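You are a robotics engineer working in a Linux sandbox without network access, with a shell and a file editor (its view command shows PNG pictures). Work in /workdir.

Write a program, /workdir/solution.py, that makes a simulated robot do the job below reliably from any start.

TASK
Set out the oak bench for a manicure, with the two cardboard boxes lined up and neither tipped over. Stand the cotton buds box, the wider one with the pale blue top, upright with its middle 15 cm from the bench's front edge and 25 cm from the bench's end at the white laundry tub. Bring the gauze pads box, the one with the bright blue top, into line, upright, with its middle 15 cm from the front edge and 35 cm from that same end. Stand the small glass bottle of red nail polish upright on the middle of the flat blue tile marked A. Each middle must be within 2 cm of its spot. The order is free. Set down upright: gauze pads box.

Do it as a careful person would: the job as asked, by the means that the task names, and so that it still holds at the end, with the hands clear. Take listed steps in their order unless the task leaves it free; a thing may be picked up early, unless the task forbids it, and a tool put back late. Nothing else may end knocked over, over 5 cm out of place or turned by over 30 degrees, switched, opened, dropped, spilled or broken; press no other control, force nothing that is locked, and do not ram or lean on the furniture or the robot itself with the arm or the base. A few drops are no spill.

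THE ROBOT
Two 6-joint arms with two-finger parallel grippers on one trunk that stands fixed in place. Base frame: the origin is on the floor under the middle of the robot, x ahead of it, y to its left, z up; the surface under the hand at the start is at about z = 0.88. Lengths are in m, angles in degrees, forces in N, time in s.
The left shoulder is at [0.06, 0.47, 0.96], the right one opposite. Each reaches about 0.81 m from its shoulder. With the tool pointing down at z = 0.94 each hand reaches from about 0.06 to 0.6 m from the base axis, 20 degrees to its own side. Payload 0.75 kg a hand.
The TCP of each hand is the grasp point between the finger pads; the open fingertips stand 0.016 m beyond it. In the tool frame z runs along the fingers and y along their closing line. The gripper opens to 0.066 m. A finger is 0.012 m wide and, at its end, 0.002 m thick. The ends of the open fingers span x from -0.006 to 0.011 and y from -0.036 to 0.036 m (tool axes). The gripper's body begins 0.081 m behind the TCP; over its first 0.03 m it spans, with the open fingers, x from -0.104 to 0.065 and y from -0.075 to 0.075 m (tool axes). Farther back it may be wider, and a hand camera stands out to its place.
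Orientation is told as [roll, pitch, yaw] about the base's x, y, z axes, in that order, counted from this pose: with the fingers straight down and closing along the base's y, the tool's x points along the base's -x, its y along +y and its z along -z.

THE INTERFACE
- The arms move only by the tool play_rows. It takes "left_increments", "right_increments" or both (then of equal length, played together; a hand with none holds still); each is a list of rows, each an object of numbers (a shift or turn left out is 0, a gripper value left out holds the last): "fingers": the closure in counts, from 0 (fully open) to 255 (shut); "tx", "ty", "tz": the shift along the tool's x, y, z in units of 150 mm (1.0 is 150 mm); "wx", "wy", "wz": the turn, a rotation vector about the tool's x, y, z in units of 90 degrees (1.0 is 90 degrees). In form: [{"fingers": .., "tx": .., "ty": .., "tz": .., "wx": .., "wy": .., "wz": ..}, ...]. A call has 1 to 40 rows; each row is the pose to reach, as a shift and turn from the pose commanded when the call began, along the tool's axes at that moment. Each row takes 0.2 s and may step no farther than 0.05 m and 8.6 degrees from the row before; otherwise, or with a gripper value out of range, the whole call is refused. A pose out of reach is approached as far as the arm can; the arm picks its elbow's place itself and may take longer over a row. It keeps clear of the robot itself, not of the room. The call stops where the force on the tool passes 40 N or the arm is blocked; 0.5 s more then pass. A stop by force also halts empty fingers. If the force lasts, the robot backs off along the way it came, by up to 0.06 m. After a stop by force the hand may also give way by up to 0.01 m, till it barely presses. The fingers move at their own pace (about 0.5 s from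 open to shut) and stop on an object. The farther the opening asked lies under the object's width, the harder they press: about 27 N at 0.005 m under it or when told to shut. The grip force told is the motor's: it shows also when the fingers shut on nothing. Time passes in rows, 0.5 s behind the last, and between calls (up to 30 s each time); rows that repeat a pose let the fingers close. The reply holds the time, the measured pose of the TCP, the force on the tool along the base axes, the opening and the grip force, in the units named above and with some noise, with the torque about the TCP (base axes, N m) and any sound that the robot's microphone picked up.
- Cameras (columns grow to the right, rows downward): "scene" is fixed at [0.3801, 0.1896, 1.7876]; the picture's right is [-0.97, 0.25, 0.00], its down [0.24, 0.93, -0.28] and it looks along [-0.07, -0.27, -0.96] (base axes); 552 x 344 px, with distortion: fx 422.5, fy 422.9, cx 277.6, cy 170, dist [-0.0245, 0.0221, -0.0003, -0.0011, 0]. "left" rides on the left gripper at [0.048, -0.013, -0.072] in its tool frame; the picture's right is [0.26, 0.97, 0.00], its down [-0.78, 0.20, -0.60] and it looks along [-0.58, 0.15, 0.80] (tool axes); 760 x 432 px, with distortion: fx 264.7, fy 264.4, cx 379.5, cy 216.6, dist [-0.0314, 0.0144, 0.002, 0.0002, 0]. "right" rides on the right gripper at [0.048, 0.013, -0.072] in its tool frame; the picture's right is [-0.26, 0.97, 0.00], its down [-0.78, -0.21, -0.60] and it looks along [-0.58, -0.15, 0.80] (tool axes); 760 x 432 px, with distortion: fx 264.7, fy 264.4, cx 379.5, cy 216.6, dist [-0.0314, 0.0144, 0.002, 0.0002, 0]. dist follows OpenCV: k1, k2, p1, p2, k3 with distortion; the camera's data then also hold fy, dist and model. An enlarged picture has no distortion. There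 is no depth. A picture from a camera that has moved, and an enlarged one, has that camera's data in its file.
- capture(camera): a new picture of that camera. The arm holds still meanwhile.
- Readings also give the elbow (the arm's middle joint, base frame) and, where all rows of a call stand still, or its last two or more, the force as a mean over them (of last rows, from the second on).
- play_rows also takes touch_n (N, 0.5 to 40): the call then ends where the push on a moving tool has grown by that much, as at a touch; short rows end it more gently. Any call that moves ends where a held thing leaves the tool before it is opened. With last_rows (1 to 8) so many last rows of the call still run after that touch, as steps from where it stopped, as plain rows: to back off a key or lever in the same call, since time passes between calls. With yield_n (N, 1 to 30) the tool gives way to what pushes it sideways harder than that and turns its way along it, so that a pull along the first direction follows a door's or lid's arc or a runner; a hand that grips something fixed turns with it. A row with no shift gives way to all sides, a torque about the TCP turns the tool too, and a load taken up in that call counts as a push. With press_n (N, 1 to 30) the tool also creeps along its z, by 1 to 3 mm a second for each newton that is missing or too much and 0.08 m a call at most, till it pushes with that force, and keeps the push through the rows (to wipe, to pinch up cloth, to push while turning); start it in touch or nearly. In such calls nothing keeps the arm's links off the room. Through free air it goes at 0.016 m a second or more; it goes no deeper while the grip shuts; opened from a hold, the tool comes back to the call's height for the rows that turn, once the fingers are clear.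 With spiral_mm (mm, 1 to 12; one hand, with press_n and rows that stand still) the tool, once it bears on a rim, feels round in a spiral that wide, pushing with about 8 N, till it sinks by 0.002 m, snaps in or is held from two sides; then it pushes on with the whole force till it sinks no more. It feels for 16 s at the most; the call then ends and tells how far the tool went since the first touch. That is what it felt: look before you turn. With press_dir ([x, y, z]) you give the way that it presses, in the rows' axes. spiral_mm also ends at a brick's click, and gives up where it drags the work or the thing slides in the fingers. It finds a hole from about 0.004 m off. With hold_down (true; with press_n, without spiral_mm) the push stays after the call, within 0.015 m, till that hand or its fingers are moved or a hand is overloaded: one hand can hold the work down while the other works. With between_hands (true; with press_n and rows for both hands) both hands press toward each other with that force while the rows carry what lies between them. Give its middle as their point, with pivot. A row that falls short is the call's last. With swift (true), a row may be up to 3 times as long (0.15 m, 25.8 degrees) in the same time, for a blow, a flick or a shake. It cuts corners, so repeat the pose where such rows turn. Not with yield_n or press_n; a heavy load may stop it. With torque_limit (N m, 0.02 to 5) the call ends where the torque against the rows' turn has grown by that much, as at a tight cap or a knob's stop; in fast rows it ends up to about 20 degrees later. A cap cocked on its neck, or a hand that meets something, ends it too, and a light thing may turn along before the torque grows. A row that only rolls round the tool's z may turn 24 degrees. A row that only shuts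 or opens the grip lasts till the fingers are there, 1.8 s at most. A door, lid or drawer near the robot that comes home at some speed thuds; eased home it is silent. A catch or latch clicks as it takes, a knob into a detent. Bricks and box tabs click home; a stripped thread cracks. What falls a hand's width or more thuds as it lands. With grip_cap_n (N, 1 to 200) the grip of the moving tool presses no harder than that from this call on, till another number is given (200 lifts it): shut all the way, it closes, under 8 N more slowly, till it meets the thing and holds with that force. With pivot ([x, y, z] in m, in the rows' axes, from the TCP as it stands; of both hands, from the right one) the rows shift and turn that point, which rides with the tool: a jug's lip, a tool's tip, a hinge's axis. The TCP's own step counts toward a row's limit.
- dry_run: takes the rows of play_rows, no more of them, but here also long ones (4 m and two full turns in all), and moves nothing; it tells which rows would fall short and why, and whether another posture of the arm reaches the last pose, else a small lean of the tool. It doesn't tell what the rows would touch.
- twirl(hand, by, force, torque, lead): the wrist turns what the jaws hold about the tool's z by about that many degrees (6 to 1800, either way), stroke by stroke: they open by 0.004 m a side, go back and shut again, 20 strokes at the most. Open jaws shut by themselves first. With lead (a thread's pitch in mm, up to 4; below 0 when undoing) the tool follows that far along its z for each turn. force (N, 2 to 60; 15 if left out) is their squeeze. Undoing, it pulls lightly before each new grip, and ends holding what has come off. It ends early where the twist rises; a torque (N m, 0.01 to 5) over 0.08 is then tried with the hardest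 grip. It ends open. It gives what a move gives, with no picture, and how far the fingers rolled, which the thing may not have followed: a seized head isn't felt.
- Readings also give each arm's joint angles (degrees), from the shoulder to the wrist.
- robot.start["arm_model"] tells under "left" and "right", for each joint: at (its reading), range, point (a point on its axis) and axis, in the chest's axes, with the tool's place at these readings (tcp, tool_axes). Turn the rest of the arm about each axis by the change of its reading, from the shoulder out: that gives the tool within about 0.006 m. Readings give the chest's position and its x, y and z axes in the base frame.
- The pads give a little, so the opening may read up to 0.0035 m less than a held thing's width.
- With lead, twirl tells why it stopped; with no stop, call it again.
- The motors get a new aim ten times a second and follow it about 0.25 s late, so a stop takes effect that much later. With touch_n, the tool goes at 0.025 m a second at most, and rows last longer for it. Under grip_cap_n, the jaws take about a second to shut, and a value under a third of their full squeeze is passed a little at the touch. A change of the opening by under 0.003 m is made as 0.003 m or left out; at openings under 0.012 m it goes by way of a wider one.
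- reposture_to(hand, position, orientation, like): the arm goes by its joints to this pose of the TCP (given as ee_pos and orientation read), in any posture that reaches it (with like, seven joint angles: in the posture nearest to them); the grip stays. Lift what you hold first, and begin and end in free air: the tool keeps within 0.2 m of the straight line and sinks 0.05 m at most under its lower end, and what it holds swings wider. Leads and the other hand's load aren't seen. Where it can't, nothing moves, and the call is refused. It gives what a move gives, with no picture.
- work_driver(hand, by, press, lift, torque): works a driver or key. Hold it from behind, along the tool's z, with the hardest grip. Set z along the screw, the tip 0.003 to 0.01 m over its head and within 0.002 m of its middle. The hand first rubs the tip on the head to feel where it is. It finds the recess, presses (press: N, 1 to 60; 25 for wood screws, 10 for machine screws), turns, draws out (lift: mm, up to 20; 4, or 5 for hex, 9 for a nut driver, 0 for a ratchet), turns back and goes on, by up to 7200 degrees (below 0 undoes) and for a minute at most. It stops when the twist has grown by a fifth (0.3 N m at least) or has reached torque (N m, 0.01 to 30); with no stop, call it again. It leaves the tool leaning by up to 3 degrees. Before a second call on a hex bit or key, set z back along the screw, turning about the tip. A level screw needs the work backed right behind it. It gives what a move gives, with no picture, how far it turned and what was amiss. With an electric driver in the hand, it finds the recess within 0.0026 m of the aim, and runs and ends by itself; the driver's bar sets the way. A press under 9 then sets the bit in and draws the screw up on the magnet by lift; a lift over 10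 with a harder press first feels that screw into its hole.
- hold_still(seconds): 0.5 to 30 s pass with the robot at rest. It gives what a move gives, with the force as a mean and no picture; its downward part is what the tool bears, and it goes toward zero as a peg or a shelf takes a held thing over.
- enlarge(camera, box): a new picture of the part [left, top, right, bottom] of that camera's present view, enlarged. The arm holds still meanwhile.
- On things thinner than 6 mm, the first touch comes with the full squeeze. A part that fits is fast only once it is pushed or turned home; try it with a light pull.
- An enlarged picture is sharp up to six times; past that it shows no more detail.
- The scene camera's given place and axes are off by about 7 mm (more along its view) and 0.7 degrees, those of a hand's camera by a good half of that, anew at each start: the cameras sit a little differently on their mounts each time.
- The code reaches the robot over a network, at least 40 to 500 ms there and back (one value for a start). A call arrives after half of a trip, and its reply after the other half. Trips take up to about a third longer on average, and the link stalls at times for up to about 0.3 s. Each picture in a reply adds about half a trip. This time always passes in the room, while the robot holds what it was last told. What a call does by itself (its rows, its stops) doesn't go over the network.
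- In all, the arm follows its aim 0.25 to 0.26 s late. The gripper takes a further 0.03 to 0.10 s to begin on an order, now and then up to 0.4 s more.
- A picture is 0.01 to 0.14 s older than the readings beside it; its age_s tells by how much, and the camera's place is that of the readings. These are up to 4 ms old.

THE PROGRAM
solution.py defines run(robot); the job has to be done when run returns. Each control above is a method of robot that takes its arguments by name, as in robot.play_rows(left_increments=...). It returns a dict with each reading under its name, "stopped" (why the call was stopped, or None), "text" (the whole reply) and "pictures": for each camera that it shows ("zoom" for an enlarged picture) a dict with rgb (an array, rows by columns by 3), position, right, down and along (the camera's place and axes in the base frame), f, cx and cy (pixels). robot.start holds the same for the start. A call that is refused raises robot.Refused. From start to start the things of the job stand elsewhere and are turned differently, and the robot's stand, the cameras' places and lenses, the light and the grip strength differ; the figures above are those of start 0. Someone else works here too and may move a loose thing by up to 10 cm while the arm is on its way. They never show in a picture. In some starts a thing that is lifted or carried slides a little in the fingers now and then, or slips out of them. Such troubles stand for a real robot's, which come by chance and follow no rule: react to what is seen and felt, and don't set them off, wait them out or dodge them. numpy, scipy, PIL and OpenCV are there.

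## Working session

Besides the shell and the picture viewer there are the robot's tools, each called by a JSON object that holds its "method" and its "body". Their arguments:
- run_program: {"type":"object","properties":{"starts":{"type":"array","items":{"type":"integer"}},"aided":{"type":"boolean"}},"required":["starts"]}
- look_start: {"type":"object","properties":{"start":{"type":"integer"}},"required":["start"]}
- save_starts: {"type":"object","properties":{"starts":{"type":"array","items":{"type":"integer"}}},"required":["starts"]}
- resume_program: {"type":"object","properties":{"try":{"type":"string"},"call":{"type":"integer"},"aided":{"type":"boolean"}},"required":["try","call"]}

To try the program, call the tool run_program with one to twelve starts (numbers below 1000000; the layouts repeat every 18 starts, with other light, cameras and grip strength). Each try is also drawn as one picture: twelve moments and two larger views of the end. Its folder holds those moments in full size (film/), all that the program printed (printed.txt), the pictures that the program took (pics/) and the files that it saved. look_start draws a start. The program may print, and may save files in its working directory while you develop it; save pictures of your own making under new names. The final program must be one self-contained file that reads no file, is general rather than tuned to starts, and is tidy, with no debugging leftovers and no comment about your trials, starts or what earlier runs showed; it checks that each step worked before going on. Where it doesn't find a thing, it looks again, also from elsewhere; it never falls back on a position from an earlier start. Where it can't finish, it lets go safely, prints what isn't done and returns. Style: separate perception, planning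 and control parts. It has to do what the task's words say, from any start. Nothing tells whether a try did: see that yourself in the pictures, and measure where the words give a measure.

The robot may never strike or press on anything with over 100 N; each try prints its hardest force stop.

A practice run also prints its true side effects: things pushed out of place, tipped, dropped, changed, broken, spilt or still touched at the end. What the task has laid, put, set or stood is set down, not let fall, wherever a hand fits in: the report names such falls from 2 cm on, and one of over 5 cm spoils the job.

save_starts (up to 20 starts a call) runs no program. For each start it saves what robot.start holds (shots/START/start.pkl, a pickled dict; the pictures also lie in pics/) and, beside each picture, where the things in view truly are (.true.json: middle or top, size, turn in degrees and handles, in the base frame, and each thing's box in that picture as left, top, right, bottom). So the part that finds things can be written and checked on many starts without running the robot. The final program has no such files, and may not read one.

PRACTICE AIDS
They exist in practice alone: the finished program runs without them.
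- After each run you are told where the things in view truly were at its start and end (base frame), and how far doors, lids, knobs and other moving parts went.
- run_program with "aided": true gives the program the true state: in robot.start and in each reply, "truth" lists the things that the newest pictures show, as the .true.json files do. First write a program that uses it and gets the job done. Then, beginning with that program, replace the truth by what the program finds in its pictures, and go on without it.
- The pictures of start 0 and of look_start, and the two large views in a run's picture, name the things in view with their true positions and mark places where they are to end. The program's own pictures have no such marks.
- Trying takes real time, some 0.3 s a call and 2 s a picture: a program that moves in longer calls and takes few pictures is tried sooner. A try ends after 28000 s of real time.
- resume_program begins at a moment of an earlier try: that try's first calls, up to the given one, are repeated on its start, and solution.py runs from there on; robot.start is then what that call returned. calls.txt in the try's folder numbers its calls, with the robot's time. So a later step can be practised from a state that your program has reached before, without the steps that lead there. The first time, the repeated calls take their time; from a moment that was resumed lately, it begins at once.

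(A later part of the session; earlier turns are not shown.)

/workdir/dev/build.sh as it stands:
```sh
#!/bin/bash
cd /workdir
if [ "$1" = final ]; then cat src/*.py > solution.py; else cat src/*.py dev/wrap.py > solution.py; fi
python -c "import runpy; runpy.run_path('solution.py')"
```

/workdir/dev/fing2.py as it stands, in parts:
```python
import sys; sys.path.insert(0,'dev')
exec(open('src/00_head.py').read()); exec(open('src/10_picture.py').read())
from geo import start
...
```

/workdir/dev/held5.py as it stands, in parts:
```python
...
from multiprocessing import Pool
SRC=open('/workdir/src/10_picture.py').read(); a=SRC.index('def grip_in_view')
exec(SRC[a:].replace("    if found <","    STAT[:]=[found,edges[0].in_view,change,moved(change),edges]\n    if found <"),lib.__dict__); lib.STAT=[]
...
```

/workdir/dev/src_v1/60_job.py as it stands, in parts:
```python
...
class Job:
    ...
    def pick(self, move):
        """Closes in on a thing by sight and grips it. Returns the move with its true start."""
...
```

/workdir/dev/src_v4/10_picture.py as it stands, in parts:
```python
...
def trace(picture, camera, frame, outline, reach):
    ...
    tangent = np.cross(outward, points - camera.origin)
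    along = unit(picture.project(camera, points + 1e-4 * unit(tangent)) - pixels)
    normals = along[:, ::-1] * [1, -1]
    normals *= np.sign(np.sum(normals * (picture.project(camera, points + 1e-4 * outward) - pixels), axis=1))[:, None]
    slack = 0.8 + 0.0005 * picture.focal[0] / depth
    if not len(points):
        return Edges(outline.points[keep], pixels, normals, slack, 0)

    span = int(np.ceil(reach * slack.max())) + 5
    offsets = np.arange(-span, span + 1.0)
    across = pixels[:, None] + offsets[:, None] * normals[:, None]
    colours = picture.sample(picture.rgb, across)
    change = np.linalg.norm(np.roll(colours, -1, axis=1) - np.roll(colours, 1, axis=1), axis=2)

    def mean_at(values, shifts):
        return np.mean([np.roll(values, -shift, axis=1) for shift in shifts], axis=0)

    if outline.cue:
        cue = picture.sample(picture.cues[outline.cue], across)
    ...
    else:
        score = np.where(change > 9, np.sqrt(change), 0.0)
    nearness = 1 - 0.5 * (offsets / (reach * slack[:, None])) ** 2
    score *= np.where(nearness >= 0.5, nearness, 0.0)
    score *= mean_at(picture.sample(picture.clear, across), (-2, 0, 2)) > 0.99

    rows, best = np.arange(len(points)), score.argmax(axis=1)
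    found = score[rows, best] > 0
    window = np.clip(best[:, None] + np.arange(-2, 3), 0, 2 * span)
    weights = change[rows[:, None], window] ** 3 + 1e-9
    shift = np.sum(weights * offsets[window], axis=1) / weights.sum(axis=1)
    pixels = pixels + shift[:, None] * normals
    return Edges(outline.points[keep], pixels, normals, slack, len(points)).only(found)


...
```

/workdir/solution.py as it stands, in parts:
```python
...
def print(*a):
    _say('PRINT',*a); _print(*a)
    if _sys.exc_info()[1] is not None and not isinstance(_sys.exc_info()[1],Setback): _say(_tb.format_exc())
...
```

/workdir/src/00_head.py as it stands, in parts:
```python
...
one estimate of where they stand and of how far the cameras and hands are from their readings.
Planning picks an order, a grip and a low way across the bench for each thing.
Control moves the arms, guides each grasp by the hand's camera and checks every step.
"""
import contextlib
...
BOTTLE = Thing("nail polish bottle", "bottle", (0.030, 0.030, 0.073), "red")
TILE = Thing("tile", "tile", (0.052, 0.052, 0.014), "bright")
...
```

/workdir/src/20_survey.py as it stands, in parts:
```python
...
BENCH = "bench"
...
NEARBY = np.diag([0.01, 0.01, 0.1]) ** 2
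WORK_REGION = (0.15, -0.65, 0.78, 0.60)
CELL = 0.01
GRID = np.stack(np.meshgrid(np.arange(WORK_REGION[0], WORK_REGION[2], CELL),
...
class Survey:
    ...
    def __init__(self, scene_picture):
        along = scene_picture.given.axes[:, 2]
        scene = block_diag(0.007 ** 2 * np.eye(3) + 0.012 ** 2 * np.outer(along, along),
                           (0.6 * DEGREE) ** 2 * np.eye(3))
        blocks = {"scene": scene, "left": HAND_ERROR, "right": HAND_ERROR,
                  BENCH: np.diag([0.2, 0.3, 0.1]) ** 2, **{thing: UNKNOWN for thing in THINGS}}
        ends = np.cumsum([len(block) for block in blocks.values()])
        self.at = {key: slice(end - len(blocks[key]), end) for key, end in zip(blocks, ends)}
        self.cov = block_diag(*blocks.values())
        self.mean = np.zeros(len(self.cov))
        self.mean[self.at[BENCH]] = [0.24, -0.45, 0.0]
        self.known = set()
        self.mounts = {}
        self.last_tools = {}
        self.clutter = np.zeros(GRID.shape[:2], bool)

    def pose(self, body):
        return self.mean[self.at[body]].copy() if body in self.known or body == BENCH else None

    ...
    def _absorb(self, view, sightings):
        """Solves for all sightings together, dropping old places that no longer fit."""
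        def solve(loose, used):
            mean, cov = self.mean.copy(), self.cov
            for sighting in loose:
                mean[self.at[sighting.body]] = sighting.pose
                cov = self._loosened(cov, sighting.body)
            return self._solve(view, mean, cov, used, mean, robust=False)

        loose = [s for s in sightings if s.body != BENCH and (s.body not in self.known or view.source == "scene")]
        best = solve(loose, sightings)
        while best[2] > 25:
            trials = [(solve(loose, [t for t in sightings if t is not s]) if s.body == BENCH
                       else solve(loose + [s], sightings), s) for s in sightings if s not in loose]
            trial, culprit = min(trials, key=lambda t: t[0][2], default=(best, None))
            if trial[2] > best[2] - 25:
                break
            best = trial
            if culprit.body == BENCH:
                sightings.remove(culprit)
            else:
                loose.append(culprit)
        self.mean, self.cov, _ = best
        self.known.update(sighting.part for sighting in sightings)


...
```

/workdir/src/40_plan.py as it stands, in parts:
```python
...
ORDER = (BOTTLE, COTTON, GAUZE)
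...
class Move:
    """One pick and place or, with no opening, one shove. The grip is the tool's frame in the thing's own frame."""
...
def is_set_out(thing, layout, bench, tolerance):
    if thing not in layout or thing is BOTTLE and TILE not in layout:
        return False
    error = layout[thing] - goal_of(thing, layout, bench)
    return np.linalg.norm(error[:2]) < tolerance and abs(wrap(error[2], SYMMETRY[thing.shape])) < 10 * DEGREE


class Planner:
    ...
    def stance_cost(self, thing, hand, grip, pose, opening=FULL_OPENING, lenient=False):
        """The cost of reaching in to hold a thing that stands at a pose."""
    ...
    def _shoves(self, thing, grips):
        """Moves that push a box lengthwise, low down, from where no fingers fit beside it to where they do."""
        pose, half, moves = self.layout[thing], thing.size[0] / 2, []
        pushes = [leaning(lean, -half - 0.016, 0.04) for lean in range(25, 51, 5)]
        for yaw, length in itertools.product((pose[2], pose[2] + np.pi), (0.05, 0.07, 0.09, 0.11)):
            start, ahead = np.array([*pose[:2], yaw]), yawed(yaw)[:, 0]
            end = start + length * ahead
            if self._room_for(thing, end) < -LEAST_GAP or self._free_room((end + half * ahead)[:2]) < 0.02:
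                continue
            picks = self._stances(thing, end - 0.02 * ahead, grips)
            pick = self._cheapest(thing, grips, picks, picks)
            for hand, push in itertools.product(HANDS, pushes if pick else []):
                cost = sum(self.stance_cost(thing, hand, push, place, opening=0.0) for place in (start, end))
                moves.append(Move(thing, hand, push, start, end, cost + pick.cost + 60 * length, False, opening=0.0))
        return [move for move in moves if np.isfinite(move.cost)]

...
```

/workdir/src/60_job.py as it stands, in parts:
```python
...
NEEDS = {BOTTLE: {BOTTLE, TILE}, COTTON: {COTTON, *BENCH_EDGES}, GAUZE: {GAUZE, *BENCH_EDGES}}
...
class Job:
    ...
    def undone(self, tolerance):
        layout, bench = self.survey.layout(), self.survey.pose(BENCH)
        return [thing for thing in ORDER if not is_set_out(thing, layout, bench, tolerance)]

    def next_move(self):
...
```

```bash
cd /workdir && cp -r src dev/src_v5 && python - <<'EOF'
import re
def sub(path, old, new):
    s = open(path).read()
    assert s.count(old) == 1, (path, old, s.count(old))
    open(path, "w").write(s.replace(old, new))

sub("src/00_head.py", """Planning picks an order, a grip and a low way across the bench for each thing.
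Control moves the arms, guides each grasp by the hand's camera and checks every step.
""", """Planning picks an order, a grip and a low way across the bench for each thing. Where no direct
move is possible, it goes by a spare spot or first shoves a box to where the fingers fit round it.
Control moves the arms, guides each grasp by the hand's camera and checks every step.
""")
sub("src/10_picture.py", """    span = int(np.ceil(reach * slack.max())) + 5
    offsets = np.arange(-span, span + 1.0)
""", """    extent = int(np.ceil(reach * slack.max())) + 5
    offsets = np.arange(-extent, extent + 1.0)
""")
sub("src/10_picture.py", "np.arange(-2, 3), 0, 2 * span)", "np.arange(-2, 3), 0, 2 * extent)")
sub("src/20_survey.py", """WORK_REGION = (0.15, -0.65, 0.78, 0.60)
""", """# Things are sought within this region (x0, y0, x1, y1), and the bench's corner far round this pose.
WORK_REGION = (0.15, -0.65, 0.78, 0.60)
CORNER_SEARCH = (0.24, -0.45, 0.0)
""")
sub("src/20_survey.py", "self.mean[self.at[BENCH]] = [0.24, -0.45, 0.0]", "self.mean[self.at[BENCH]] = CORNER_SEARCH")
sub("src/40_plan.py", """                cost = sum(self.stance_cost(thing, hand, push, place, opening=0.0) for place in (start, end))
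                moves.append(Move(thing, hand, push, start, end, cost + pick.cost + 60 * length, False, opening=0.0))
""", """                costs = [self.stance_cost(thing, hand, push, place, opening=0.0) for place in (start, end)]
                cost = sum(costs) + pick.cost + 60 * length
                moves.append(Move(thing, hand, push, start, end, cost, to_goal=False, opening=0.0))
""")
sub("src/40_plan.py", """    if thing not in layout or thing is BOTTLE and TILE not in layout:
        return False
    error =""", """    error =""")
sub("src/60_job.py", """        layout, bench = self.survey.layout(), self.survey.pose(BENCH)
        return [thing for thing in ORDER if not is_set_out(thing, layout, bench, tolerance)]
""", """        \"\"\"The things that have not been seen to stand on their spots.\"\"\"
        layout, bench = self.survey.layout(), self.survey.pose(BENCH)
        return [thing for thing in ORDER
                if not (self.survey.known >= NEEDS[thing] and is_set_out(thing, layout, bench, tolerance))]
""")
EOF
grep -n "is_set_out" -r src dev/*.py | head; dev/build.sh final; wc -l solution.py; awk 'length>120' solution.py | wc -l; python -m pyflakes solution.py 2>&1 | head; python - <<'EOF'
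import ast, collections
src = open("/workdir/solution.py").read()
tree = ast.parse(src)
names = collections.Counter()
for n in ast.walk(tree):
    if isinstance(n, ast.Name) and isinstance(n.ctx, ast.Load): names[n.id]+=1
    if isinstance(n, ast.Attribute) and isinstance(n.ctx, ast.Load): names[n.attr]+=1
defs=[]
for n in ast.walk(tree):
    if isinstance(n,(ast.FunctionDef,ast.ClassDef)): defs.append(n.name)
    if isinstance(n,(ast.Import,ast.ImportFrom)): defs += [a.asname or a.name for a in n.names]
    if isinstance(n, ast.Name) and isinstance(n.ctx, ast.Store): defs.append(n.id)
    if isinstance(n, ast.Attribute) and isinstance(n.ctx, ast.Store): defs.append(n.attr)
    if isinstance(n, ast.arg): defs.append(n.arg)
print("unused:", sorted({d for d in defs if not names[d]}))
EOF
grep -nEi "open\(|truth|debug|trial|pickle|imwrite|print\(|todo" solution.py
```

```text
src/40_plan.py:84:def is_set_out(thing, layout, bench, tolerance):
src/60_job.py:273:                if not (self.survey.known >= NEEDS[thing] and is_set_out(thing, layout, bench, tolerance))]
dev/t3.py:12:        undone=[t for t in ORDER if not is_set_out(t,T,bench,.012)]
dev/t4.py:13:        undone=[t for t in ORDER if not is_set_out(t,T,bench,.012)]
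dev/t5.py:10:        undone=[t for t in ORDER if not is_set_out(t,T,bench,.012)]
dev/t6.py:14:        undone=[t for t in ORDER if not is_set_out(t,T,bench,.012)]
1724 solution.py
0
python3.13: No module named pyflakes
unused: ['_', '__init__', '__matmul__', 'run']
852:            trials = [(solve(loose, [t for t in sightings if t is not s]) if s.body == BENCH
854:            trial, culprit = min(trials, key=lambda t: t[0][2], default=(best, None))
855:            if trial[2] > best[2] - 25:
857:            best = trial
1718:                print(f"{type(trouble).__name__}: {trouble}.")
1720:            print(f"Not done: the {thing.name} is not on its spot.")
```

```bash
cd /workdir && python - <<'EOF'
p="src/20_survey.py"
s=open(p).read()
old=s[s.index("            trials = [(solve(loose"):s.index("            if culprit.body == BENCH:")]
new='''            fits = [(solve(loose, [t for t in sightings if t is not s]) if s.body == BENCH
                     else solve(loose + [s], sightings), s) for s in sightings if s not in loose]
            fit, culprit = min(fits, key=lambda pair: pair[0][2], default=(best, None))
            if fit[2] > best[2] - 25:
                break
            best = fit
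'''
print(old)
open(p,"w").write(s.replace(old,new))
EOF
dev/build.sh final; md5sum solution.py; tail -5 solution.py; cp solution.py dev/final_a.py
```

```text
            trials = [(solve(loose, [t for t in sightings if t is not s]) if s.body == BENCH
                       else solve(loose + [s], sightings), s) for s in sightings if s not in loose]
            trial, culprit = min(trials, key=lambda t: t[0][2], default=(best, None))
            if trial[2] > best[2] - 25:
                break
            best = trial

686f1dc113f247ccb5f796f6debda33a  solution.py
            print(f"Not done: the {thing.name} is not on its spot.")


def run(robot):
    Job(robot).do()
```

{"method": "run_program", "body": {"starts": [120,121,122,123,124,125,126,127,128,129,130,131], "aided": false}}

```text
start 120: the program ran to its end; ended at 204 s after 125 calls; force stops 0; side effects: none; picture: runs/033_start120/film.png
truly, at the start (base frame, m): cotton buds box middle [0.403, 0.081, 0.92], turned -90.0 degrees; oak bench top [0.55, 0.5, 0.88], turned -90.0 degrees; gauze pads box middle [0.389, 0.2, 0.922], turned -90.0 degrees; nail polish bottle middle [0.51, -0.122, 0.915], turned -90.0 degrees; bath letter tile middle [0.493, 0.012, 0.887], turned 137.0 degrees; lid middle [0.51, -0.122, 0.937], turned -90.0 degrees; baby bib middle [0.572, 0.173, 0.881], its own corners [[0.48, 0.078, 0.881], [0.647, 0.067, 0.881], [0.661, 0.263, 0.881], [0.493, 0.274, 0.881]], 100% lying open; washing sponge middle [0.565, 0.33, 0.897]; ultraviolet sanitiser door middle [0.699, 0.258, 0.97], turned to 0.0 degrees (shut 0.0, open 110.0); label printer power button middle [0.732, 0.023, 0.936], slid to -0.0 (shut 0.0, open 0.002); tablet tin lid middle [0.575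, 0.43, 0.919], turned to -0.0 degrees (shut 0.0, open 125.0); tablet tin middle [0.575, 0.43, 0.897], turned -94.0 degrees; label printer print button middle [0.732, -0.043, 0.936], slid to -0.0 (shut 0.0, open 0.002)
truly, at the end (base frame, m): cotton buds box middle [0.361, -0.16, 0.92], turned -90.0 degrees; oak bench top [0.55, 0.5, 0.88], turned -90.0 degrees; gauze pads box middle [0.362, -0.052, 0.922], turned -90.0 degrees; nail polish bottle middle [0.494, 0.01, 0.929], turned -80.0 degrees; bath letter tile middle [0.494, 0.012, 0.887], turned 137.0 degrees; bottle teat middle [0.52, 0.63, 0.898], turned -90.0 degrees; tablet tin lid middle [0.575, 0.43, 0.919], turned to -0.0 degrees (shut 0.0, open 125.0); teething ring middle [0.565, 0.545, 0.887], turned -90.0 degrees; tablet tin middle [0.575, 0.43, 0.897], turned -94.0 degrees; washing sponge middle [0.565, 0.33, 0.897]; baby dummy middle [0.595, 0.64, 0.898], turned -60.0 degrees
truly, parts that move: ultraviolet sanitiser door turns from 0 (shut) to 110 (open) degrees: 0 at the start, 0 to 0 on the way, 0 at the end; label printer power button slides from 0 (shut) to 2 (open) mm: -0 at the start, -0 to -0 on the way, -0 at the end; tablet tin lid turns from 0 (shut) to 125 (open) degrees: -0 at the start, -0 to -0 on the way, -0 at the end; label printer print button slides from 0 (shut) to 2 (open) mm: -0 at the start, -0 to -0 on the way, -0 at the end; kettle switch turns from 0 (shut) to 14 (open) degrees: 0 at the start, 0 to 0 on the way, 0 at the end; kettle lid turns from 0 (shut) to 82 (open) degrees: -0 at the start, -0 to -0 on the way, -0 at the end; label tape cover turns from 0 (shut) to 105 (open) degrees: -0 at the start, -0 to -0 on the way, -0 at the end; ultraviolet sanitiser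 start button slides from 0 (shut) to 2 (open) mm: -0 at the start, -0 to -0 on the way, -0 at the end
Setback: the cotton buds box is no longer where it was.
Setback: the gauze pads box no longer shows where the fingers took it.
Setback: the gauze pads box no longer shows where the fingers took it.

start 121: the program ran to its end; ended at 127 s after 85 calls; force stops 0; side effects: none; picture: runs/033_start121/film.png
truly, at the start (base frame, m): cotton buds box middle [0.417, 0.029, 0.92], turned -90.0 degrees; oak bench top [0.55, 0.45, 0.88], turned -90.0 degrees; gauze pads box middle [0.357, 0.171, 0.922], turned -90.0 degrees; nail polish bottle middle [0.51, -0.169, 0.915], turned -90.0 degrees; bath letter tile middle [0.558, -0.037, 0.887], turned 26.0 degrees; lid middle [0.51, -0.169, 0.937], turned -90.0 degrees; baby bib middle [0.572, 0.123, 0.881], its own corners [[0.48, 0.028, 0.881], [0.647, 0.017, 0.881], [0.661, 0.213, 0.881], [0.493, 0.224, 0.881]], 100% lying open; washing sponge middle [0.565, 0.28, 0.897]; tablet tin lid middle [0.575, 0.38, 0.919], turned to -0.0 degrees (shut 0.0, open 125.0); ultraviolet sanitiser door middle [0.699, 0.208, 0.97], turned to 0.0 degrees (shut 0.0, open 110.0); tablet tin middle [0.575, 0.38, 0.897], turned -94.0 degrees; label printer power button middle [0.732, -0.027, 0.936], slid to -0.0 (shut 0.0, open 0.002); kettle switch middle [0.683, -0.328, 0.918], turned to 0.0 degrees (shut 0.0, open 14.0)
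truly, at the end (base frame, m): cotton buds box middle [0.361, -0.214, 0.92], turned -90.0 degrees; gauze pads box middle [0.362, -0.109, 0.922], turned -91.0 degrees; nail polish bottle middle [0.559, -0.036, 0.929], turned -68.0 degrees; bath letter tile middle [0.559, -0.037, 0.887], turned 26.0 degrees
truly, parts that move: tablet tin lid turns from 0 (shut) to 125 (open) degrees: -0 at the start, -0 to -0 on the way, -0 at the end; ultraviolet sanitiser door turns from 0 (shut) to 110 (open) degrees: 0 at the start, 0 to 0 on the way, 0 at the end; label printer power button slides from 0 (shut) to 2 (open) mm: -0 at the start, -0 to -0 on the way, -0 at the end; kettle switch turns from 0 (shut) to 14 (open) degrees: 0 at the start, 0 to 0 on the way, 0 at the end; label printer print button slides from 0 (shut) to 2 (open) mm: -0 at the start, -0 to -0 on the way, -0 at the end; label tape cover turns from 0 (shut) to 105 (open) degrees: -0 at the start, -0 to -0 on the way, -0 at the end; kettle lid turns from 0 (shut) to 82 (open) degrees: -0 at the start, -0 to -0 on the way, -0 at the end; formula maker start button slides from 0 (shut) to 2 (open) mm: -0 at the start, -0 to -0 on the way, -0 at the end

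start 122: the program ran to its end; ended at 125 s after 82 calls; force stops 0; side effects: none; picture: runs/033_start122/film.png
truly, at the start (base frame, m): cotton buds box middle [0.408, 0.029, 0.92], turned -90.0 degrees; oak bench top [0.55, 0.45, 0.88], turned -90.0 degrees; gauze pads box middle [0.351, 0.098, 0.922], turned -90.0 degrees; nail polish bottle middle [0.526, -0.15, 0.915], turned -90.0 degrees; bath letter tile middle [0.557, -0.053, 0.887], turned -148.0 degrees; lid middle [0.526, -0.15, 0.937], turned -90.0 degrees; baby bib middle [0.572, 0.123, 0.881], its own corners [[0.48, 0.028, 0.881], [0.647, 0.017, 0.881], [0.66, 0.213, 0.881], [0.493, 0.224, 0.881]], 100% lying open; washing sponge middle [0.565, 0.28, 0.897]; ultraviolet sanitiser door middle [0.699, 0.208, 0.97], turned to 0.0 degrees (shut 0.0, open 110.0); tablet tin lid middle [0.575, 0.38, 0.919], turned to -0.0 degrees (shut 0.0, open 125.0); tablet tin middle [0.575, 0.38, 0.897], turned -94.0 degrees; kettle switch middle [0.683, -0.327, 0.918], turned to 0.0 degrees (shut 0.0, open 14.0); label printer power button middle [0.732, -0.027, 0.936], slid to -0.0 (shut 0.0, open 0.002); label printer print button middle [0.732, -0.093, 0.936], slid to -0.0 (shut 0.0, open 0.002)
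truly, at the end (base frame, m): cotton buds box middle [0.362, -0.21, 0.92], turned -91.0 degrees; oak bench top [0.55, 0.45, 0.88], turned -90.0 degrees; gauze pads box middle [0.363, -0.103, 0.922], turned -91.0 degrees; nail polish bottle middle [0.56, -0.052, 0.929], turned -85.0 degrees; bath letter tile middle [0.558, -0.052, 0.887], turned -149.0 degrees; tablet tin lid middle [0.575, 0.38, 0.919], turned to -0.0 degrees (shut 0.0, open 125.0); tablet tin middle [0.575, 0.38, 0.897], turned -94.0 degrees; washing sponge middle [0.565, 0.28, 0.897]
truly, parts that move: ultraviolet sanitiser door turns from 0 (shut) to 110 (open) degrees: 0 at the start, 0 to 0 on the way, 0 at the end; tablet tin lid turns from 0 (shut) to 125 (open) degrees: -0 at the start, -0 to -0 on the way, -0 at the end; kettle switch turns from 0 (shut) to 14 (open) degrees: 0 at the start, 0 to 0 on the way, 0 at the end; label printer power button slides from 0 (shut) to 2 (open) mm: -0 at the start, -0 to -0 on the way, -0 at the end; label printer print button slides from 0 (shut) to 2 (open) mm: -0 at the start, -0 to -0 on the way, -0 at the end; label tape cover turns from 0 (shut) to 105 (open) degrees: -0 at the start, -0 to -0 on the way, -0 at the end; kettle lid turns from 0 (shut) to 82 (open) degrees: -0 at the start, -0 to -0 on the way, -0 at the end; ultraviolet sanitiser start button slides from 0 (shut) to 2 (open) mm: -0 at the start, -0 to -0 on the way, -0 at the end

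start 123: the program ran to its end; ended at 144 s after 95 calls; force stops 0; side effects: none; picture: runs/033_start123/film.png
truly, at the start (base frame, m): cotton buds box middle [0.421, 0.046, 0.92], turned -90.0 degrees; gauze pads box middle [0.374, 0.182, 0.922], turned -90.0 degrees; nail polish bottle middle [0.51, -0.131, 0.915], turned -90.0 degrees; bath letter tile middle [0.528, -0.055, 0.887], turned 101.0 degrees; lid middle [0.51, -0.131, 0.937], turned -90.0 degrees; baby bib middle [0.572, 0.123, 0.881], its own corners [[0.48, 0.028, 0.881], [0.647, 0.017, 0.881], [0.66, 0.213, 0.881], [0.493, 0.224, 0.881]], 100% lying open; washing sponge middle [0.565, 0.28, 0.897]; ultraviolet sanitiser start button middle [0.704, 0.148, 1.073], slid to -0.0 (shut 0.0, open 0.002); kettle switch middle [0.683, -0.327, 0.918], turned to 0.0 degrees (shut 0.0, open 14.0); tablet tin lid middle [0.575, 0.38, 0.919], turned to -0.0 degrees (shut 0.0, open 125.0); label printer print button middle [0.732, -0.093, 0.936], slid to -0.0 (shut 0.0, open 0.002); ultraviolet sanitiser door middle [0.699, 0.208, 0.97], turned to 0.0 degrees (shut 0.0, open 110.0)
truly, at the end (base frame, m): cotton buds box middle [0.364, -0.207, 0.92], turned -90.0 degrees; gauze pads box middle [0.365, -0.099, 0.922], turned -91.0 degrees; nail polish bottle middle [0.528, -0.056, 0.929], turned -86.0 degrees; bath letter tile middle [0.528, -0.054, 0.887], turned 101.0 degrees; tablet tin lid middle [0.575, 0.38, 0.919], turned to -0.0 degrees (shut 0.0, open 125.0); tablet tin middle [0.575, 0.38, 0.897], turned -94.0 degrees; washing sponge middle [0.565, 0.28, 0.897]
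truly, parts that move: ultraviolet sanitiser start button slides from 0 (shut) to 2 (open) mm: -0 at the start, -0 to -0 on the way, -0 at the end; kettle switch turns from 0 (shut) to 14 (open) degrees: 0 at the start, 0 to 0 on the way, 0 at the end; tablet tin lid turns from 0 (shut) to 125 (open) degrees: -0 at the start, -0 to -0 on the way, -0 at the end; label printer print button slides from 0 (shut) to 2 (open) mm: -0 at the start, -0 to -0 on the way, -0 at the end; ultraviolet sanitiser door turns from 0 (shut) to 110 (open) degrees: 0 at the start, 0 to 0 on the way, 0 at the end; label printer power button slides from 0 (shut) to 2 (open) mm: -0 at the start, -0 to -0 on the way, -0 at the end; label tape cover turns from 0 (shut) to 105 (open) degrees: -0 at the start, -0 to -0 on the way, -0 at the end; kettle lid turns from 0 (shut) to 82 (open) degrees: -0 at the start, -0 to -0 on the way, -0 at the end
Setback: the cotton buds box does not show in front of the hand.

start 124: the program ran to its end; ended at 188 s after 124 calls; force stops 0; side effects: none; picture: runs/033_start124/film.png
truly, at the start (base frame, m): cotton buds box middle [0.454, 0.177, 0.92], turned -90.0 degrees; gauze pads box middle [0.433, 0.316, 0.922], turned -90.0 degrees; nail polish bottle middle [0.548, 0.0, 0.915], turned -90.0 degrees; bath letter tile middle [0.639, 0.123, 0.887], turned 158.0 degrees; lid middle [0.548, 0.0, 0.937], turned -90.0 degrees; baby bib middle [0.622, 0.273, 0.881], its own corners [[0.53, 0.178, 0.881], [0.697, 0.167, 0.881], [0.71, 0.363, 0.881], [0.543, 0.374, 0.881]], 100% lying open; washing sponge middle [0.615, 0.43, 0.897]; ultraviolet sanitiser start button middle [0.754, 0.298, 1.073], slid to -0.0 (shut 0.0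, open 0.002); ultraviolet sanitiser door middle [0.749, 0.358, 0.97], turned to 0.0 degrees (shut 0.0, open 110.0); tablet tin lid middle [0.625, 0.53, 0.919], turned to -0.0 degrees (shut 0.0, open 125.0); tablet tin middle [0.625, 0.53, 0.897], turned -94.0 degrees; label printer power button middle [0.782, 0.123, 0.936], slid to -0.0 (shut 0.0, open 0.002)
truly, at the end (base frame, m): cotton buds box middle [0.412, -0.059, 0.92], turned -91.0 degrees; gauze pads box middle [0.411, 0.042, 0.922], turned -90.0 degrees; nail polish bottle middle [0.64, 0.122, 0.929], turned -78.0 degrees; bath letter tile middle [0.639, 0.122, 0.887], turned 157.0 degrees; tablet tin lid middle [0.625, 0.53, 0.919], turned to -0.0 degrees (shut 0.0, open 125.0); washing sponge middle [0.615, 0.43, 0.897]; tablet tin middle [0.625, 0.53, 0.897], turned -94.0 degrees
truly, parts that move: ultraviolet sanitiser start button slides from 0 (shut) to 2 (open) mm: -0 at the start, -0 to -0 on the way, -0 at the end; ultraviolet sanitiser door turns from 0 (shut) to 110 (open) degrees: 0 at the start, 0 to 0 on the way, 0 at the end; tablet tin lid turns from 0 (shut) to 125 (open) degrees: -0 at the start, -0 to -0 on the way, -0 at the end; label printer power button slides from 0 (shut) to 2 (open) mm: -0 at the start, -0 to -0 on the way, -0 at the end; label printer print button slides from 0 (shut) to 2 (open) mm: -0 at the start, -0 to -0 on the way, -0 at the end; kettle switch turns from 0 (shut) to 14 (open) degrees: 0 at the start, 0 to 0 on the way, 0 at the end; label tape cover turns from 0 (shut) to 105 (open) degrees: -0 at the start, -0 to -0 on the way, -0 at the end; kettle lid turns from 0 (shut) to 82 (open) degrees: -0 at the start, -0 to -0 on the way, -0 at the end
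Setback: the gauze pads box no longer shows where the fingers took it.

start 125: the program ran to its end; ended at 129 s after 91 calls; force stops 0; side effects: none; picture: runs/033_start125/film.png
truly, at the start (base frame, m): cotton buds box middle [0.409, 0.011, 0.92], turned -90.0 degrees; oak bench top [0.55, 0.4, 0.88], turned -90.0 degrees; gauze pads box middle [0.39, 0.138, 0.922], turned -90.0 degrees; nail polish bottle middle [0.51, -0.2, 0.915], turned -90.0 degrees; bath letter tile middle [0.486, -0.117, 0.887], turned -23.0 degrees; lid middle [0.565, 0.7, 1.008], turned -50.0 degrees; lid middle [0.577, 0.62, 1.008], turned -30.0 degrees; baby bottle middle [0.565, 0.7, 0.938], turned -50.0 degrees; baby bottle middle [0.577, 0.62, 0.938], turned -30.0 degrees; bottle teat middle [0.52, 0.53, 0.898], turned -90.0 degrees; baby bottle middle [0.577, 0.79, 0.938], turned -70.0 degrees; lid middle [0.51, -0.2, 0.937], turned -90.0 degrees; baby dummy middle [0.595, 0.54, 0.898], turned -60.0 degrees; baby muslin middle [0.361, 0.899, 0.881], its own corners [[0.195, 1.046, 0.88], [0.214, 0.744, 0.883], [0.517, 0.757, 0.881], [0.499, 1.059, 0.882]], 100% lying open; teething ring middle [0.565, 0.445, 0.887], turned -90.0 degrees; tablet tin lid middle [0.575, 0.33, 0.919], turned to -0.0 degrees (shut 0.0, open 125.0)
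truly, at the end (base frame, m): cotton buds box middle [0.358, -0.262, 0.92], turned -89.0 degrees; oak bench top [0.55, 0.4, 0.88], turned -90.0 degrees; gauze pads box middle [0.361, -0.16, 0.922], turned -90.0 degrees; nail polish bottle middle [0.485, -0.115, 0.929], turned -82.0 degrees; bath letter tile middle [0.486, -0.117, 0.887], turned -23.0 degrees; bottle teat middle [0.52, 0.53, 0.898], turned -90.0 degrees; baby bottle middle [0.577, 0.62, 0.938], turned -30.0 degrees; teething ring middle [0.565, 0.445, 0.887], turned -90.0 degrees; baby dummy middle [0.595, 0.54, 0.898], turned -60.0 degrees; tablet tin lid middle [0.575, 0.33, 0.919], turned to -0.0 degrees (shut 0.0, open 125.0); baby bottle middle [0.565, 0.7, 0.938], turned -50.0 degrees; tablet tin middle [0.575, 0.33, 0.897], turned -94.0 degrees; lid middle [0.485, -0.115, 0.951], turned -82.0 degrees; washing sponge middle [0.565, 0.23, 0.897]
truly, parts that move: tablet tin lid turns from 0 (shut) to 125 (open) degrees: -0 at the start, -0 to -0 on the way, -0 at the end; label printer print button slides from 0 (shut) to 2 (open) mm: -0 at the start, -0 to -0 on the way, -0 at the end; kettle switch turns from 0 (shut) to 14 (open) degrees: 0 at the start, 0 to 0 on the way, 0 at the end; label printer power button slides from 0 (shut) to 2 (open) mm: -0 at the start, -0 to -0 on the way, -0 at the end; label tape cover turns from 0 (shut) to 105 (open) degrees: -0 at the start, -0 to -0 on the way, -0 at the end; ultraviolet sanitiser start button slides from 0 (shut) to 2 (open) mm: -0 at the start, -0 to -0 on the way, -0 at the end; ultraviolet sanitiser door turns from 0 (shut) to 110 (open) degrees: 0 at the start, 0 to 0 on the way, 0 at the end; bottle warmer dial turns from -60 (shut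) to 60 (open) degrees: -60 at the start, -60 to -60 on the way, -60 at the end

start 126: the program ran to its end; ended at 156 s after 87 calls; force stops 0; side effects: none; picture: runs/033_start126/film.png
truly, at the start (base frame, m): cotton buds box middle [0.393, 0.038, 0.92], turned -90.0 degrees; gauze pads box middle [0.358, 0.174, 0.922], turned -90.0 degrees; nail polish bottle middle [0.491, -0.15, 0.915], turned -90.0 degrees; bath letter tile middle [0.581, -0.069, 0.887], turned 3.0 degrees; lid middle [0.491, -0.15, 0.937], turned -90.0 degrees; baby bib middle [0.572, 0.123, 0.881], its own corners [[0.48, 0.028, 0.881], [0.647, 0.017, 0.881], [0.66, 0.213, 0.881], [0.493, 0.224, 0.881]], 100% lying open; washing sponge middle [0.565, 0.28, 0.897]; ultraviolet sanitiser start button middle [0.704, 0.148, 1.073], slid to -0.0 (shut 0.0, open 0.002); ultraviolet sanitiser door middle [0.699, 0.208, 0.97], turned to 0.0 degrees (shut 0.0, open 110.0); tablet tin lid middle [0.575, 0.38, 0.919], turned to -0.0 degrees (shut 0.0, open 125.0); tablet tin middle [0.575, 0.38, 0.897], turned -94.0 degrees; label printer power button middle [0.732, -0.027, 0.936], slid to -0.0 (shut 0.0, open 0.002); kettle switch middle [0.683, -0.327, 0.918], turned to 0.0 degrees (shut 0.0, open 14.0)
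truly, at the end (base frame, m): cotton buds box middle [0.361, -0.219, 0.92], turned -90.0 degrees; gauze pads box middle [0.361, -0.117, 0.922], turned -89.0 degrees; nail polish bottle middle [0.583, -0.07, 0.929], turned -74.0 degrees; bath letter tile middle [0.581, -0.069, 0.887], turned 3.0 degrees; washing sponge middle [0.565, 0.28, 0.897]
truly, parts that move: ultraviolet sanitiser start button slides from 0 (shut) to 2 (open) mm: -0 at the start, -0 to -0 on the way, -0 at the end; ultraviolet sanitiser door turns from 0 (shut) to 110 (open) degrees: 0 at the start, 0 to 0 on the way, 0 at the end; tablet tin lid turns from 0 (shut) to 125 (open) degrees: -0 at the start, -0 to -0 on the way, -0 at the end; label printer power button slides from 0 (shut) to 2 (open) mm: -0 at the start, -0 to -0 on the way, -0 at the end; kettle switch turns from 0 (shut) to 14 (open) degrees: 0 at the start, 0 to 0 on the way, 0 at the end; label printer print button slides from 0 (shut) to 2 (open) mm: -0 at the start, -0 to -0 on the way, -0 at the end; kettle lid turns from 0 (shut) to 82 (open) degrees: -0 at the start, -0 to -0 on the way, -0 at the end; label tape cover turns from 0 (shut) to 105 (open) degrees: -0 at the start, -0 to -0 on the way, -0 at the end

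start 127: the program ran to its end; ended at 161 s after 91 calls; force stops 0; side effects: none; picture: runs/033_start127/film.png
truly, at the start (base frame, m): cotton buds box middle [0.423, 0.042, 0.92], turned -90.0 degrees; gauze pads box middle [0.371, 0.135, 0.922], turned -90.0 degrees; nail polish bottle middle [0.529, -0.15, 0.915], turned -90.0 degrees; bath letter tile middle [0.513, -0.063, 0.887], turned -101.0 degrees; lid middle [0.529, -0.15, 0.937], turned -90.0 degrees; kettle switch middle [0.683, -0.328, 0.918], turned to 0.0 degrees (shut 0.0, open 14.0); baby bib middle [0.572, 0.123, 0.881], its own corners [[0.48, 0.028, 0.881], [0.647, 0.017, 0.881], [0.661, 0.213, 0.881], [0.493, 0.224, 0.881]], 100% lying open; kettle middle [0.78, -0.304, 0.994], turned -90.0 degrees; washing sponge middle [0.565, 0.28, 0.897]; kettle base middle [0.78, -0.272, 0.891], turned -90.0 degrees; label printer print button middle [0.732, -0.093, 0.936], slid to -0.0 (shut 0.0, open 0.002); label printer power button middle [0.732, -0.027, 0.936], slid to -0.0 (shut 0.0, open 0.002); ultraviolet sanitiser door middle [0.699, 0.208, 0.97], turned to 0.0 degrees (shut 0.0, open 110.0); tablet tin lid middle [0.575, 0.38, 0.919], turned to -0.0 degrees (shut 0.0, open 125.0); label printer middle [0.738, -0.06, 0.911], turned -90.0 degrees; label tape cover middle [0.782, -0.06, 0.946], turned to -0.0 degrees (shut 0.0, open 105.0)
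truly, at the end (base frame, m): cotton buds box middle [0.36, -0.213, 0.92], turned -91.0 degrees; gauze pads box middle [0.363, -0.102, 0.922], turned -91.0 degrees; nail polish bottle middle [0.513, -0.063, 0.929], turned -83.0 degrees; bath letter tile middle [0.513, -0.063, 0.887], turned -101.0 degrees
truly, parts that move: kettle switch turns from 0 (shut) to 14 (open) degrees: 0 at the start, 0 to 0 on the way, 0 at the end; label printer print button slides from 0 (shut) to 2 (open) mm: -0 at the start, -0 to -0 on the way, -0 at the end; label printer power button slides from 0 (shut) to 2 (open) mm: -0 at the start, -0 to -0 on the way, -0 at the end; ultraviolet sanitiser door turns from 0 (shut) to 110 (open) degrees: 0 at the start, 0 to 0 on the way, 0 at the end; tablet tin lid turns from 0 (shut) to 125 (open) degrees: -0 at the start, -0 to -0 on the way, -0 at the end; label tape cover turns from 0 (shut) to 105 (open) degrees: -0 at the start, -0 to -0 on the way, -0 at the end; kettle lid turns from 0 (shut) to 82 (open) degrees: -0 at the start, -0 to -0 on the way, -0 at the end; ultraviolet sanitiser start button slides from 0 (shut) to 2 (open) mm: -0 at the start, -0 to -0 on the way, -0 at the end
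Setback: the cotton buds box does not show in front of the hand.

start 128: the program ran to its end; ended at 126 s after 82 calls; force stops 0; side effects: none; picture: runs/033_start128/film.png
truly, at the start (base frame, m): cotton buds box middle [0.41, -0.022, 0.92], turned -90.0 degrees; oak bench top [0.55, 0.4, 0.88], turned -90.0 degrees; gauze pads box middle [0.352, 0.06, 0.922], turned -90.0 degrees; nail polish bottle middle [0.51, -0.222, 0.915], turned -90.0 degrees; bath letter tile middle [0.528, -0.11, 0.887], turned -36.0 degrees; lid middle [0.51, -0.222, 0.937], turned -90.0 degrees; baby bib middle [0.572, 0.073, 0.881], its own corners [[0.48, -0.022, 0.881], [0.647, -0.033, 0.881], [0.66, 0.163, 0.881], [0.493, 0.174, 0.881]], 100% lying open; washing sponge middle [0.565, 0.23, 0.897]; kettle switch middle [0.683, -0.377, 0.918], turned to 0.0 degrees (shut 0.0, open 14.0); tablet tin lid middle [0.575, 0.33, 0.919], turned to -0.0 degrees (shut 0.0, open 125.0); ultraviolet sanitiser door middle [0.699, 0.158, 0.97], turned to 0.0 degrees (shut 0.0, open 110.0); tablet tin middle [0.575, 0.33, 0.897], turned -94.0 degrees; label printer print button middle [0.732, -0.143, 0.936], slid to -0.0 (shut 0.0, open 0.002)
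truly, at the end (base frame, m): cotton buds box middle [0.361, -0.268, 0.92], turned -90.0 degrees; oak bench top [0.55, 0.4, 0.88], turned -90.0 degrees; gauze pads box middle [0.365, -0.158, 0.922], turned -89.0 degrees; nail polish bottle middle [0.529, -0.109, 0.929], turned -81.0 degrees; bath letter tile middle [0.529, -0.11, 0.887], turned -36.0 degrees; baby bottle middle [0.577, 0.62, 0.938], turned -30.0 degrees; teething ring middle [0.565, 0.445, 0.887], turned -90.0 degrees; baby dummy middle [0.595, 0.54, 0.898], turned -60.0 degrees; tablet tin lid middle [0.575, 0.33, 0.919], turned to -0.0 degrees (shut 0.0, open 125.0); tablet tin middle [0.575, 0.33, 0.897], turned -94.0 degrees; lid middle [0.529, -0.109, 0.951], turned -81.0 degrees; washing sponge middle [0.565, 0.23, 0.897]; baby bottle middle [0.577, 0.79, 0.938], turned -70.0 degrees
truly, parts that move: kettle switch turns from 0 (shut) to 14 (open) degrees: 0 at the start, 0 to 0 on the way, 0 at the end; tablet tin lid turns from 0 (shut) to 125 (open) degrees: -0 at the start, -0 to -0 on the way, -0 at the end; ultraviolet sanitiser door turns from 0 (shut) to 110 (open) degrees: 0 at the start, 0 to 0 on the way, 0 at the end; label printer print button slides from 0 (shut) to 2 (open) mm: -0 at the start, -0 to -0 on the way, -0 at the end; label printer power button slides from 0 (shut) to 2 (open) mm: -0 at the start, -0 to -0 on the way, -0 at the end; label tape cover turns from 0 (shut) to 105 (open) degrees: -0 at the start, -0 to -0 on the way, -0 at the end; kettle lid turns from 0 (shut) to 82 (open) degrees: -0 at the start, -0 to -0 on the way, -0 at the end; ultraviolet sanitiser start button slides from 0 (shut) to 2 (open) mm: -0 at the start, -0 to -0 on the way, -0 at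 the end

start 129: the program ran to its end; ended at 128 s after 84 calls; force stops 0; side effects: none; picture: runs/033_start129/film.png
truly, at the start (base frame, m): cotton buds box middle [0.394, -0.015, 0.92], turned -90.0 degrees; oak bench top [0.55, 0.4, 0.88], turned -90.0 degrees; gauze pads box middle [0.374, 0.112, 0.922], turned -90.0 degrees; nail polish bottle middle [0.497, -0.2, 0.915], turned -90.0 degrees; bath letter tile middle [0.568, -0.163, 0.887], turned 18.0 degrees; lid middle [0.497, -0.2, 0.937], turned -90.0 degrees; baby bib middle [0.572, 0.073, 0.881], its own corners [[0.48, -0.022, 0.881], [0.647, -0.033, 0.881], [0.66, 0.163, 0.881], [0.493, 0.174, 0.881]], 100% lying open; washing sponge middle [0.565, 0.23, 0.897]; tablet tin lid middle [0.575, 0.33, 0.919], turned to -0.0 degrees (shut 0.0, open 125.0); ultraviolet sanitiser door middle [0.699, 0.158, 0.97], turned to 0.0 degrees (shut 0.0, open 110.0); tablet tin middle [0.575, 0.33, 0.897], turned -94.0 degrees
truly, at the end (base frame, m): cotton buds box middle [0.364, -0.266, 0.92], turned -90.0 degrees; oak bench top [0.55, 0.4, 0.88], turned -90.0 degrees; gauze pads box middle [0.365, -0.156, 0.922], turned -92.0 degrees; nail polish bottle middle [0.567, -0.162, 0.929], turned -90.0 degrees; bath letter tile middle [0.568, -0.163, 0.887], turned 18.0 degrees; bottle teat middle [0.52, 0.53, 0.898], turned -90.0 degrees; teething ring middle [0.565, 0.445, 0.887], turned -90.0 degrees; baby dummy middle [0.595, 0.54, 0.898], turned -60.0 degrees; tablet tin lid middle [0.575, 0.33, 0.919], turned to -0.0 degrees (shut 0.0, open 125.0); tablet tin middle [0.575, 0.33, 0.897], turned -94.0 degrees; lid middle [0.567, -0.162, 0.951], turned -90.0 degrees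; washing sponge middle [0.565, 0.23, 0.897]
truly, parts that move: tablet tin lid turns from 0 (shut) to 125 (open) degrees: -0 at the start, -0 to -0 on the way, -0 at the end; ultraviolet sanitiser door turns from 0 (shut) to 110 (open) degrees: 0 at the start, 0 to 0 on the way, 0 at the end; kettle switch turns from 0 (shut) to 14 (open) degrees: 0 at the start, 0 to 0 on the way, 0 at the end; label printer print button slides from 0 (shut) to 2 (open) mm: -0 at the start, -0 to -0 on the way, -0 at the end; label printer power button slides from 0 (shut) to 2 (open) mm: -0 at the start, -0 to -0 on the way, -0 at the end; label tape cover turns from 0 (shut) to 105 (open) degrees: -0 at the start, -0 to -0 on the way, -0 at the end; formula maker start button slides from 0 (shut) to 2 (open) mm: -0 at the start, -0 to -0 on the way, -0 at the end; bottle warmer dial turns from -60 (shut) to 60 (open) degrees: -60 at the start, -60 to -60 on the way, -60 at the end

start 130: the program ran to its end; ended at 158 s after 105 calls; force stops 0; side effects: none; picture: runs/033_start130/film.png
truly, at the start (base frame, m): cotton buds box middle [0.41, 0.045, 0.92], turned -90.0 degrees; gauze pads box middle [0.39, 0.184, 0.922], turned -90.0 degrees; nail polish bottle middle [0.529, -0.15, 0.915], turned -90.0 degrees; bath letter tile middle [0.607, -0.041, 0.887], turned 160.0 degrees; lid middle [0.529, -0.15, 0.937], turned -90.0 degrees; baby bib middle [0.572, 0.123, 0.881], its own corners [[0.48, 0.028, 0.881], [0.647, 0.017, 0.881], [0.661, 0.213, 0.881], [0.493, 0.224, 0.881]], 100% lying open; washing sponge middle [0.565, 0.28, 0.897]; ultraviolet sanitiser start button middle [0.704, 0.148, 1.073], slid to -0.0 (shut 0.0, open 0.002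); ultraviolet sanitiser door middle [0.699, 0.208, 0.97], turned to 0.0 degrees (shut 0.0, open 110.0); tablet tin lid middle [0.575, 0.38, 0.919], turned to -0.0 degrees (shut 0.0, open 125.0); tablet tin middle [0.575, 0.38, 0.897], turned -94.0 degrees; label printer power button middle [0.732, -0.027, 0.936], slid to -0.0 (shut 0.0, open 0.002); kettle switch middle [0.683, -0.328, 0.918], turned to 0.0 degrees (shut 0.0, open 14.0); label printer print button middle [0.732, -0.093, 0.936], slid to -0.0 (shut 0.0, open 0.002)
truly, at the end (base frame, m): cotton buds box middle [0.357, -0.214, 0.92], turned -91.0 degrees; gauze pads box middle [0.357, -0.112, 0.922], turned -89.0 degrees; nail polish bottle middle [0.608, -0.043, 0.929], turned -41.0 degrees; bath letter tile middle [0.607, -0.041, 0.887], turned 160.0 degrees; tablet tin lid middle [0.575, 0.38, 0.919], turned to -0.0 degrees (shut 0.0, open 125.0); tablet tin middle [0.575, 0.38, 0.897], turned -94.0 degrees; washing sponge middle [0.565, 0.28, 0.897]
truly, parts that move: ultraviolet sanitiser start button slides from 0 (shut) to 2 (open) mm: -0 at the start, -0 to -0 on the way, -0 at the end; ultraviolet sanitiser door turns from 0 (shut) to 110 (open) degrees: 0 at the start, 0 to 0 on the way, 0 at the end; tablet tin lid turns from 0 (shut) to 125 (open) degrees: -0 at the start, -0 to -0 on the way, -0 at the end; label printer power button slides from 0 (shut) to 2 (open) mm: -0 at the start, -0 to -0 on the way, -0 at the end; kettle switch turns from 0 (shut) to 14 (open) degrees: 0 at the start, 0 to 0 on the way, 0 at the end; label printer print button slides from 0 (shut) to 2 (open) mm: -0 at the start, -0 to -0 on the way, -0 at the end; label tape cover turns from 0 (shut)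 to 105 (open) degrees: -0 at the start, -0 to -0 on the way, -0 at the end; kettle lid turns from 0 (shut) to 82 (open) degrees: -0 at the start, -0 to -0 on the way, -0 at the end
Setback: the cotton buds box no longer shows where the fingers took it.

start 131: the program ran to its end; ended at 132 s after 86 calls; force stops 0; side effects: none; picture: runs/033_start131/film.png
truly, at the start (base frame, m): cotton buds box middle [0.393, 0.027, 0.92], turned -90.0 degrees; oak bench top [0.55, 0.45, 0.88], turned -90.0 degrees; gauze pads box middle [0.378, 0.188, 0.922], turned -90.0 degrees; nail polish bottle middle [0.528, -0.15, 0.915], turned -90.0 degrees; bath letter tile middle [0.522, -0.057, 0.887], turned 158.0 degrees; lid middle [0.565, 0.75, 1.008], turned -50.0 degrees; lid middle [0.577, 0.67, 1.008], turned -30.0 degrees; bottle teat middle [0.52, 0.58, 0.898], turned -90.0 degrees; baby bottle middle [0.565, 0.75, 0.938], turned -50.0 degrees; baby bottle middle [0.577, 0.67, 0.938], turned -30.0 degrees; lid middle [0.528, -0.15, 0.937], turned -90.0 degrees; baby bottle middle [0.577, 0.84, 0.938], turned -70.0 degrees; baby dummy middle [0.595, 0.59, 0.898], turned -60.0 degrees; baby muslin middle [0.361, 0.949, 0.881], its own corners [[0.195, 1.096, 0.88], [0.214, 0.794, 0.883], [0.517, 0.807, 0.881], [0.499, 1.109, 0.882]], 100% lying open; teething ring middle [0.565, 0.495, 0.887], turned -90.0 degrees; tablet tin lid middle [0.575, 0.38, 0.919], turned to -0.0 degrees (shut 0.0, open 125.0)
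truly, at the end (base frame, m): cotton buds box middle [0.364, -0.215, 0.92], turned -90.0 degrees; oak bench top [0.55, 0.45, 0.88], turned -90.0 degrees; gauze pads box middle [0.36, -0.111, 0.922], turned -89.0 degrees; nail polish bottle middle [0.522, -0.056, 0.929], turned -83.0 degrees; bath letter tile middle [0.522, -0.057, 0.887], turned 158.0 degrees; bottle teat middle [0.52, 0.58, 0.898], turned -90.0 degrees; teething ring middle [0.565, 0.495, 0.887], turned -90.0 degrees; tablet tin lid middle [0.575, 0.38, 0.919], turned to -0.0 degrees (shut 0.0, open 125.0); tablet tin middle [0.575, 0.38, 0.897], turned -94.0 degrees; baby dummy middle [0.595, 0.59, 0.898], turned -60.0 degrees; washing sponge middle [0.565, 0.28, 0.897]
truly, parts that move: tablet tin lid turns from 0 (shut) to 125 (open) degrees: -0 at the start, -0 to -0 on the way, -0 at the end; kettle switch turns from 0 (shut) to 14 (open) degrees: 0 at the start, 0 to 0 on the way, 0 at the end; label printer print button slides from 0 (shut) to 2 (open) mm: -0 at the start, -0 to -0 on the way, -0 at the end; label printer power button slides from 0 (shut) to 2 (open) mm: -0 at the start, -0 to -0 on the way, -0 at the end; label tape cover turns from 0 (shut) to 105 (open) degrees: -0 at the start, -0 to -0 on the way, -0 at the end; kettle lid turns from 0 (shut) to 82 (open) degrees: -0 at the start, -0 to -0 on the way, -0 at the end; ultraviolet sanitiser start button slides from 0 (shut) to 2 (open) mm: -0 at the start, -0 to -0 on the way, -0 at the end; ultraviolet sanitiser door turns from 0 (shut) to 110 (open) degrees: 0 at the start, 0 to 0 on the way, 0 at the end
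```

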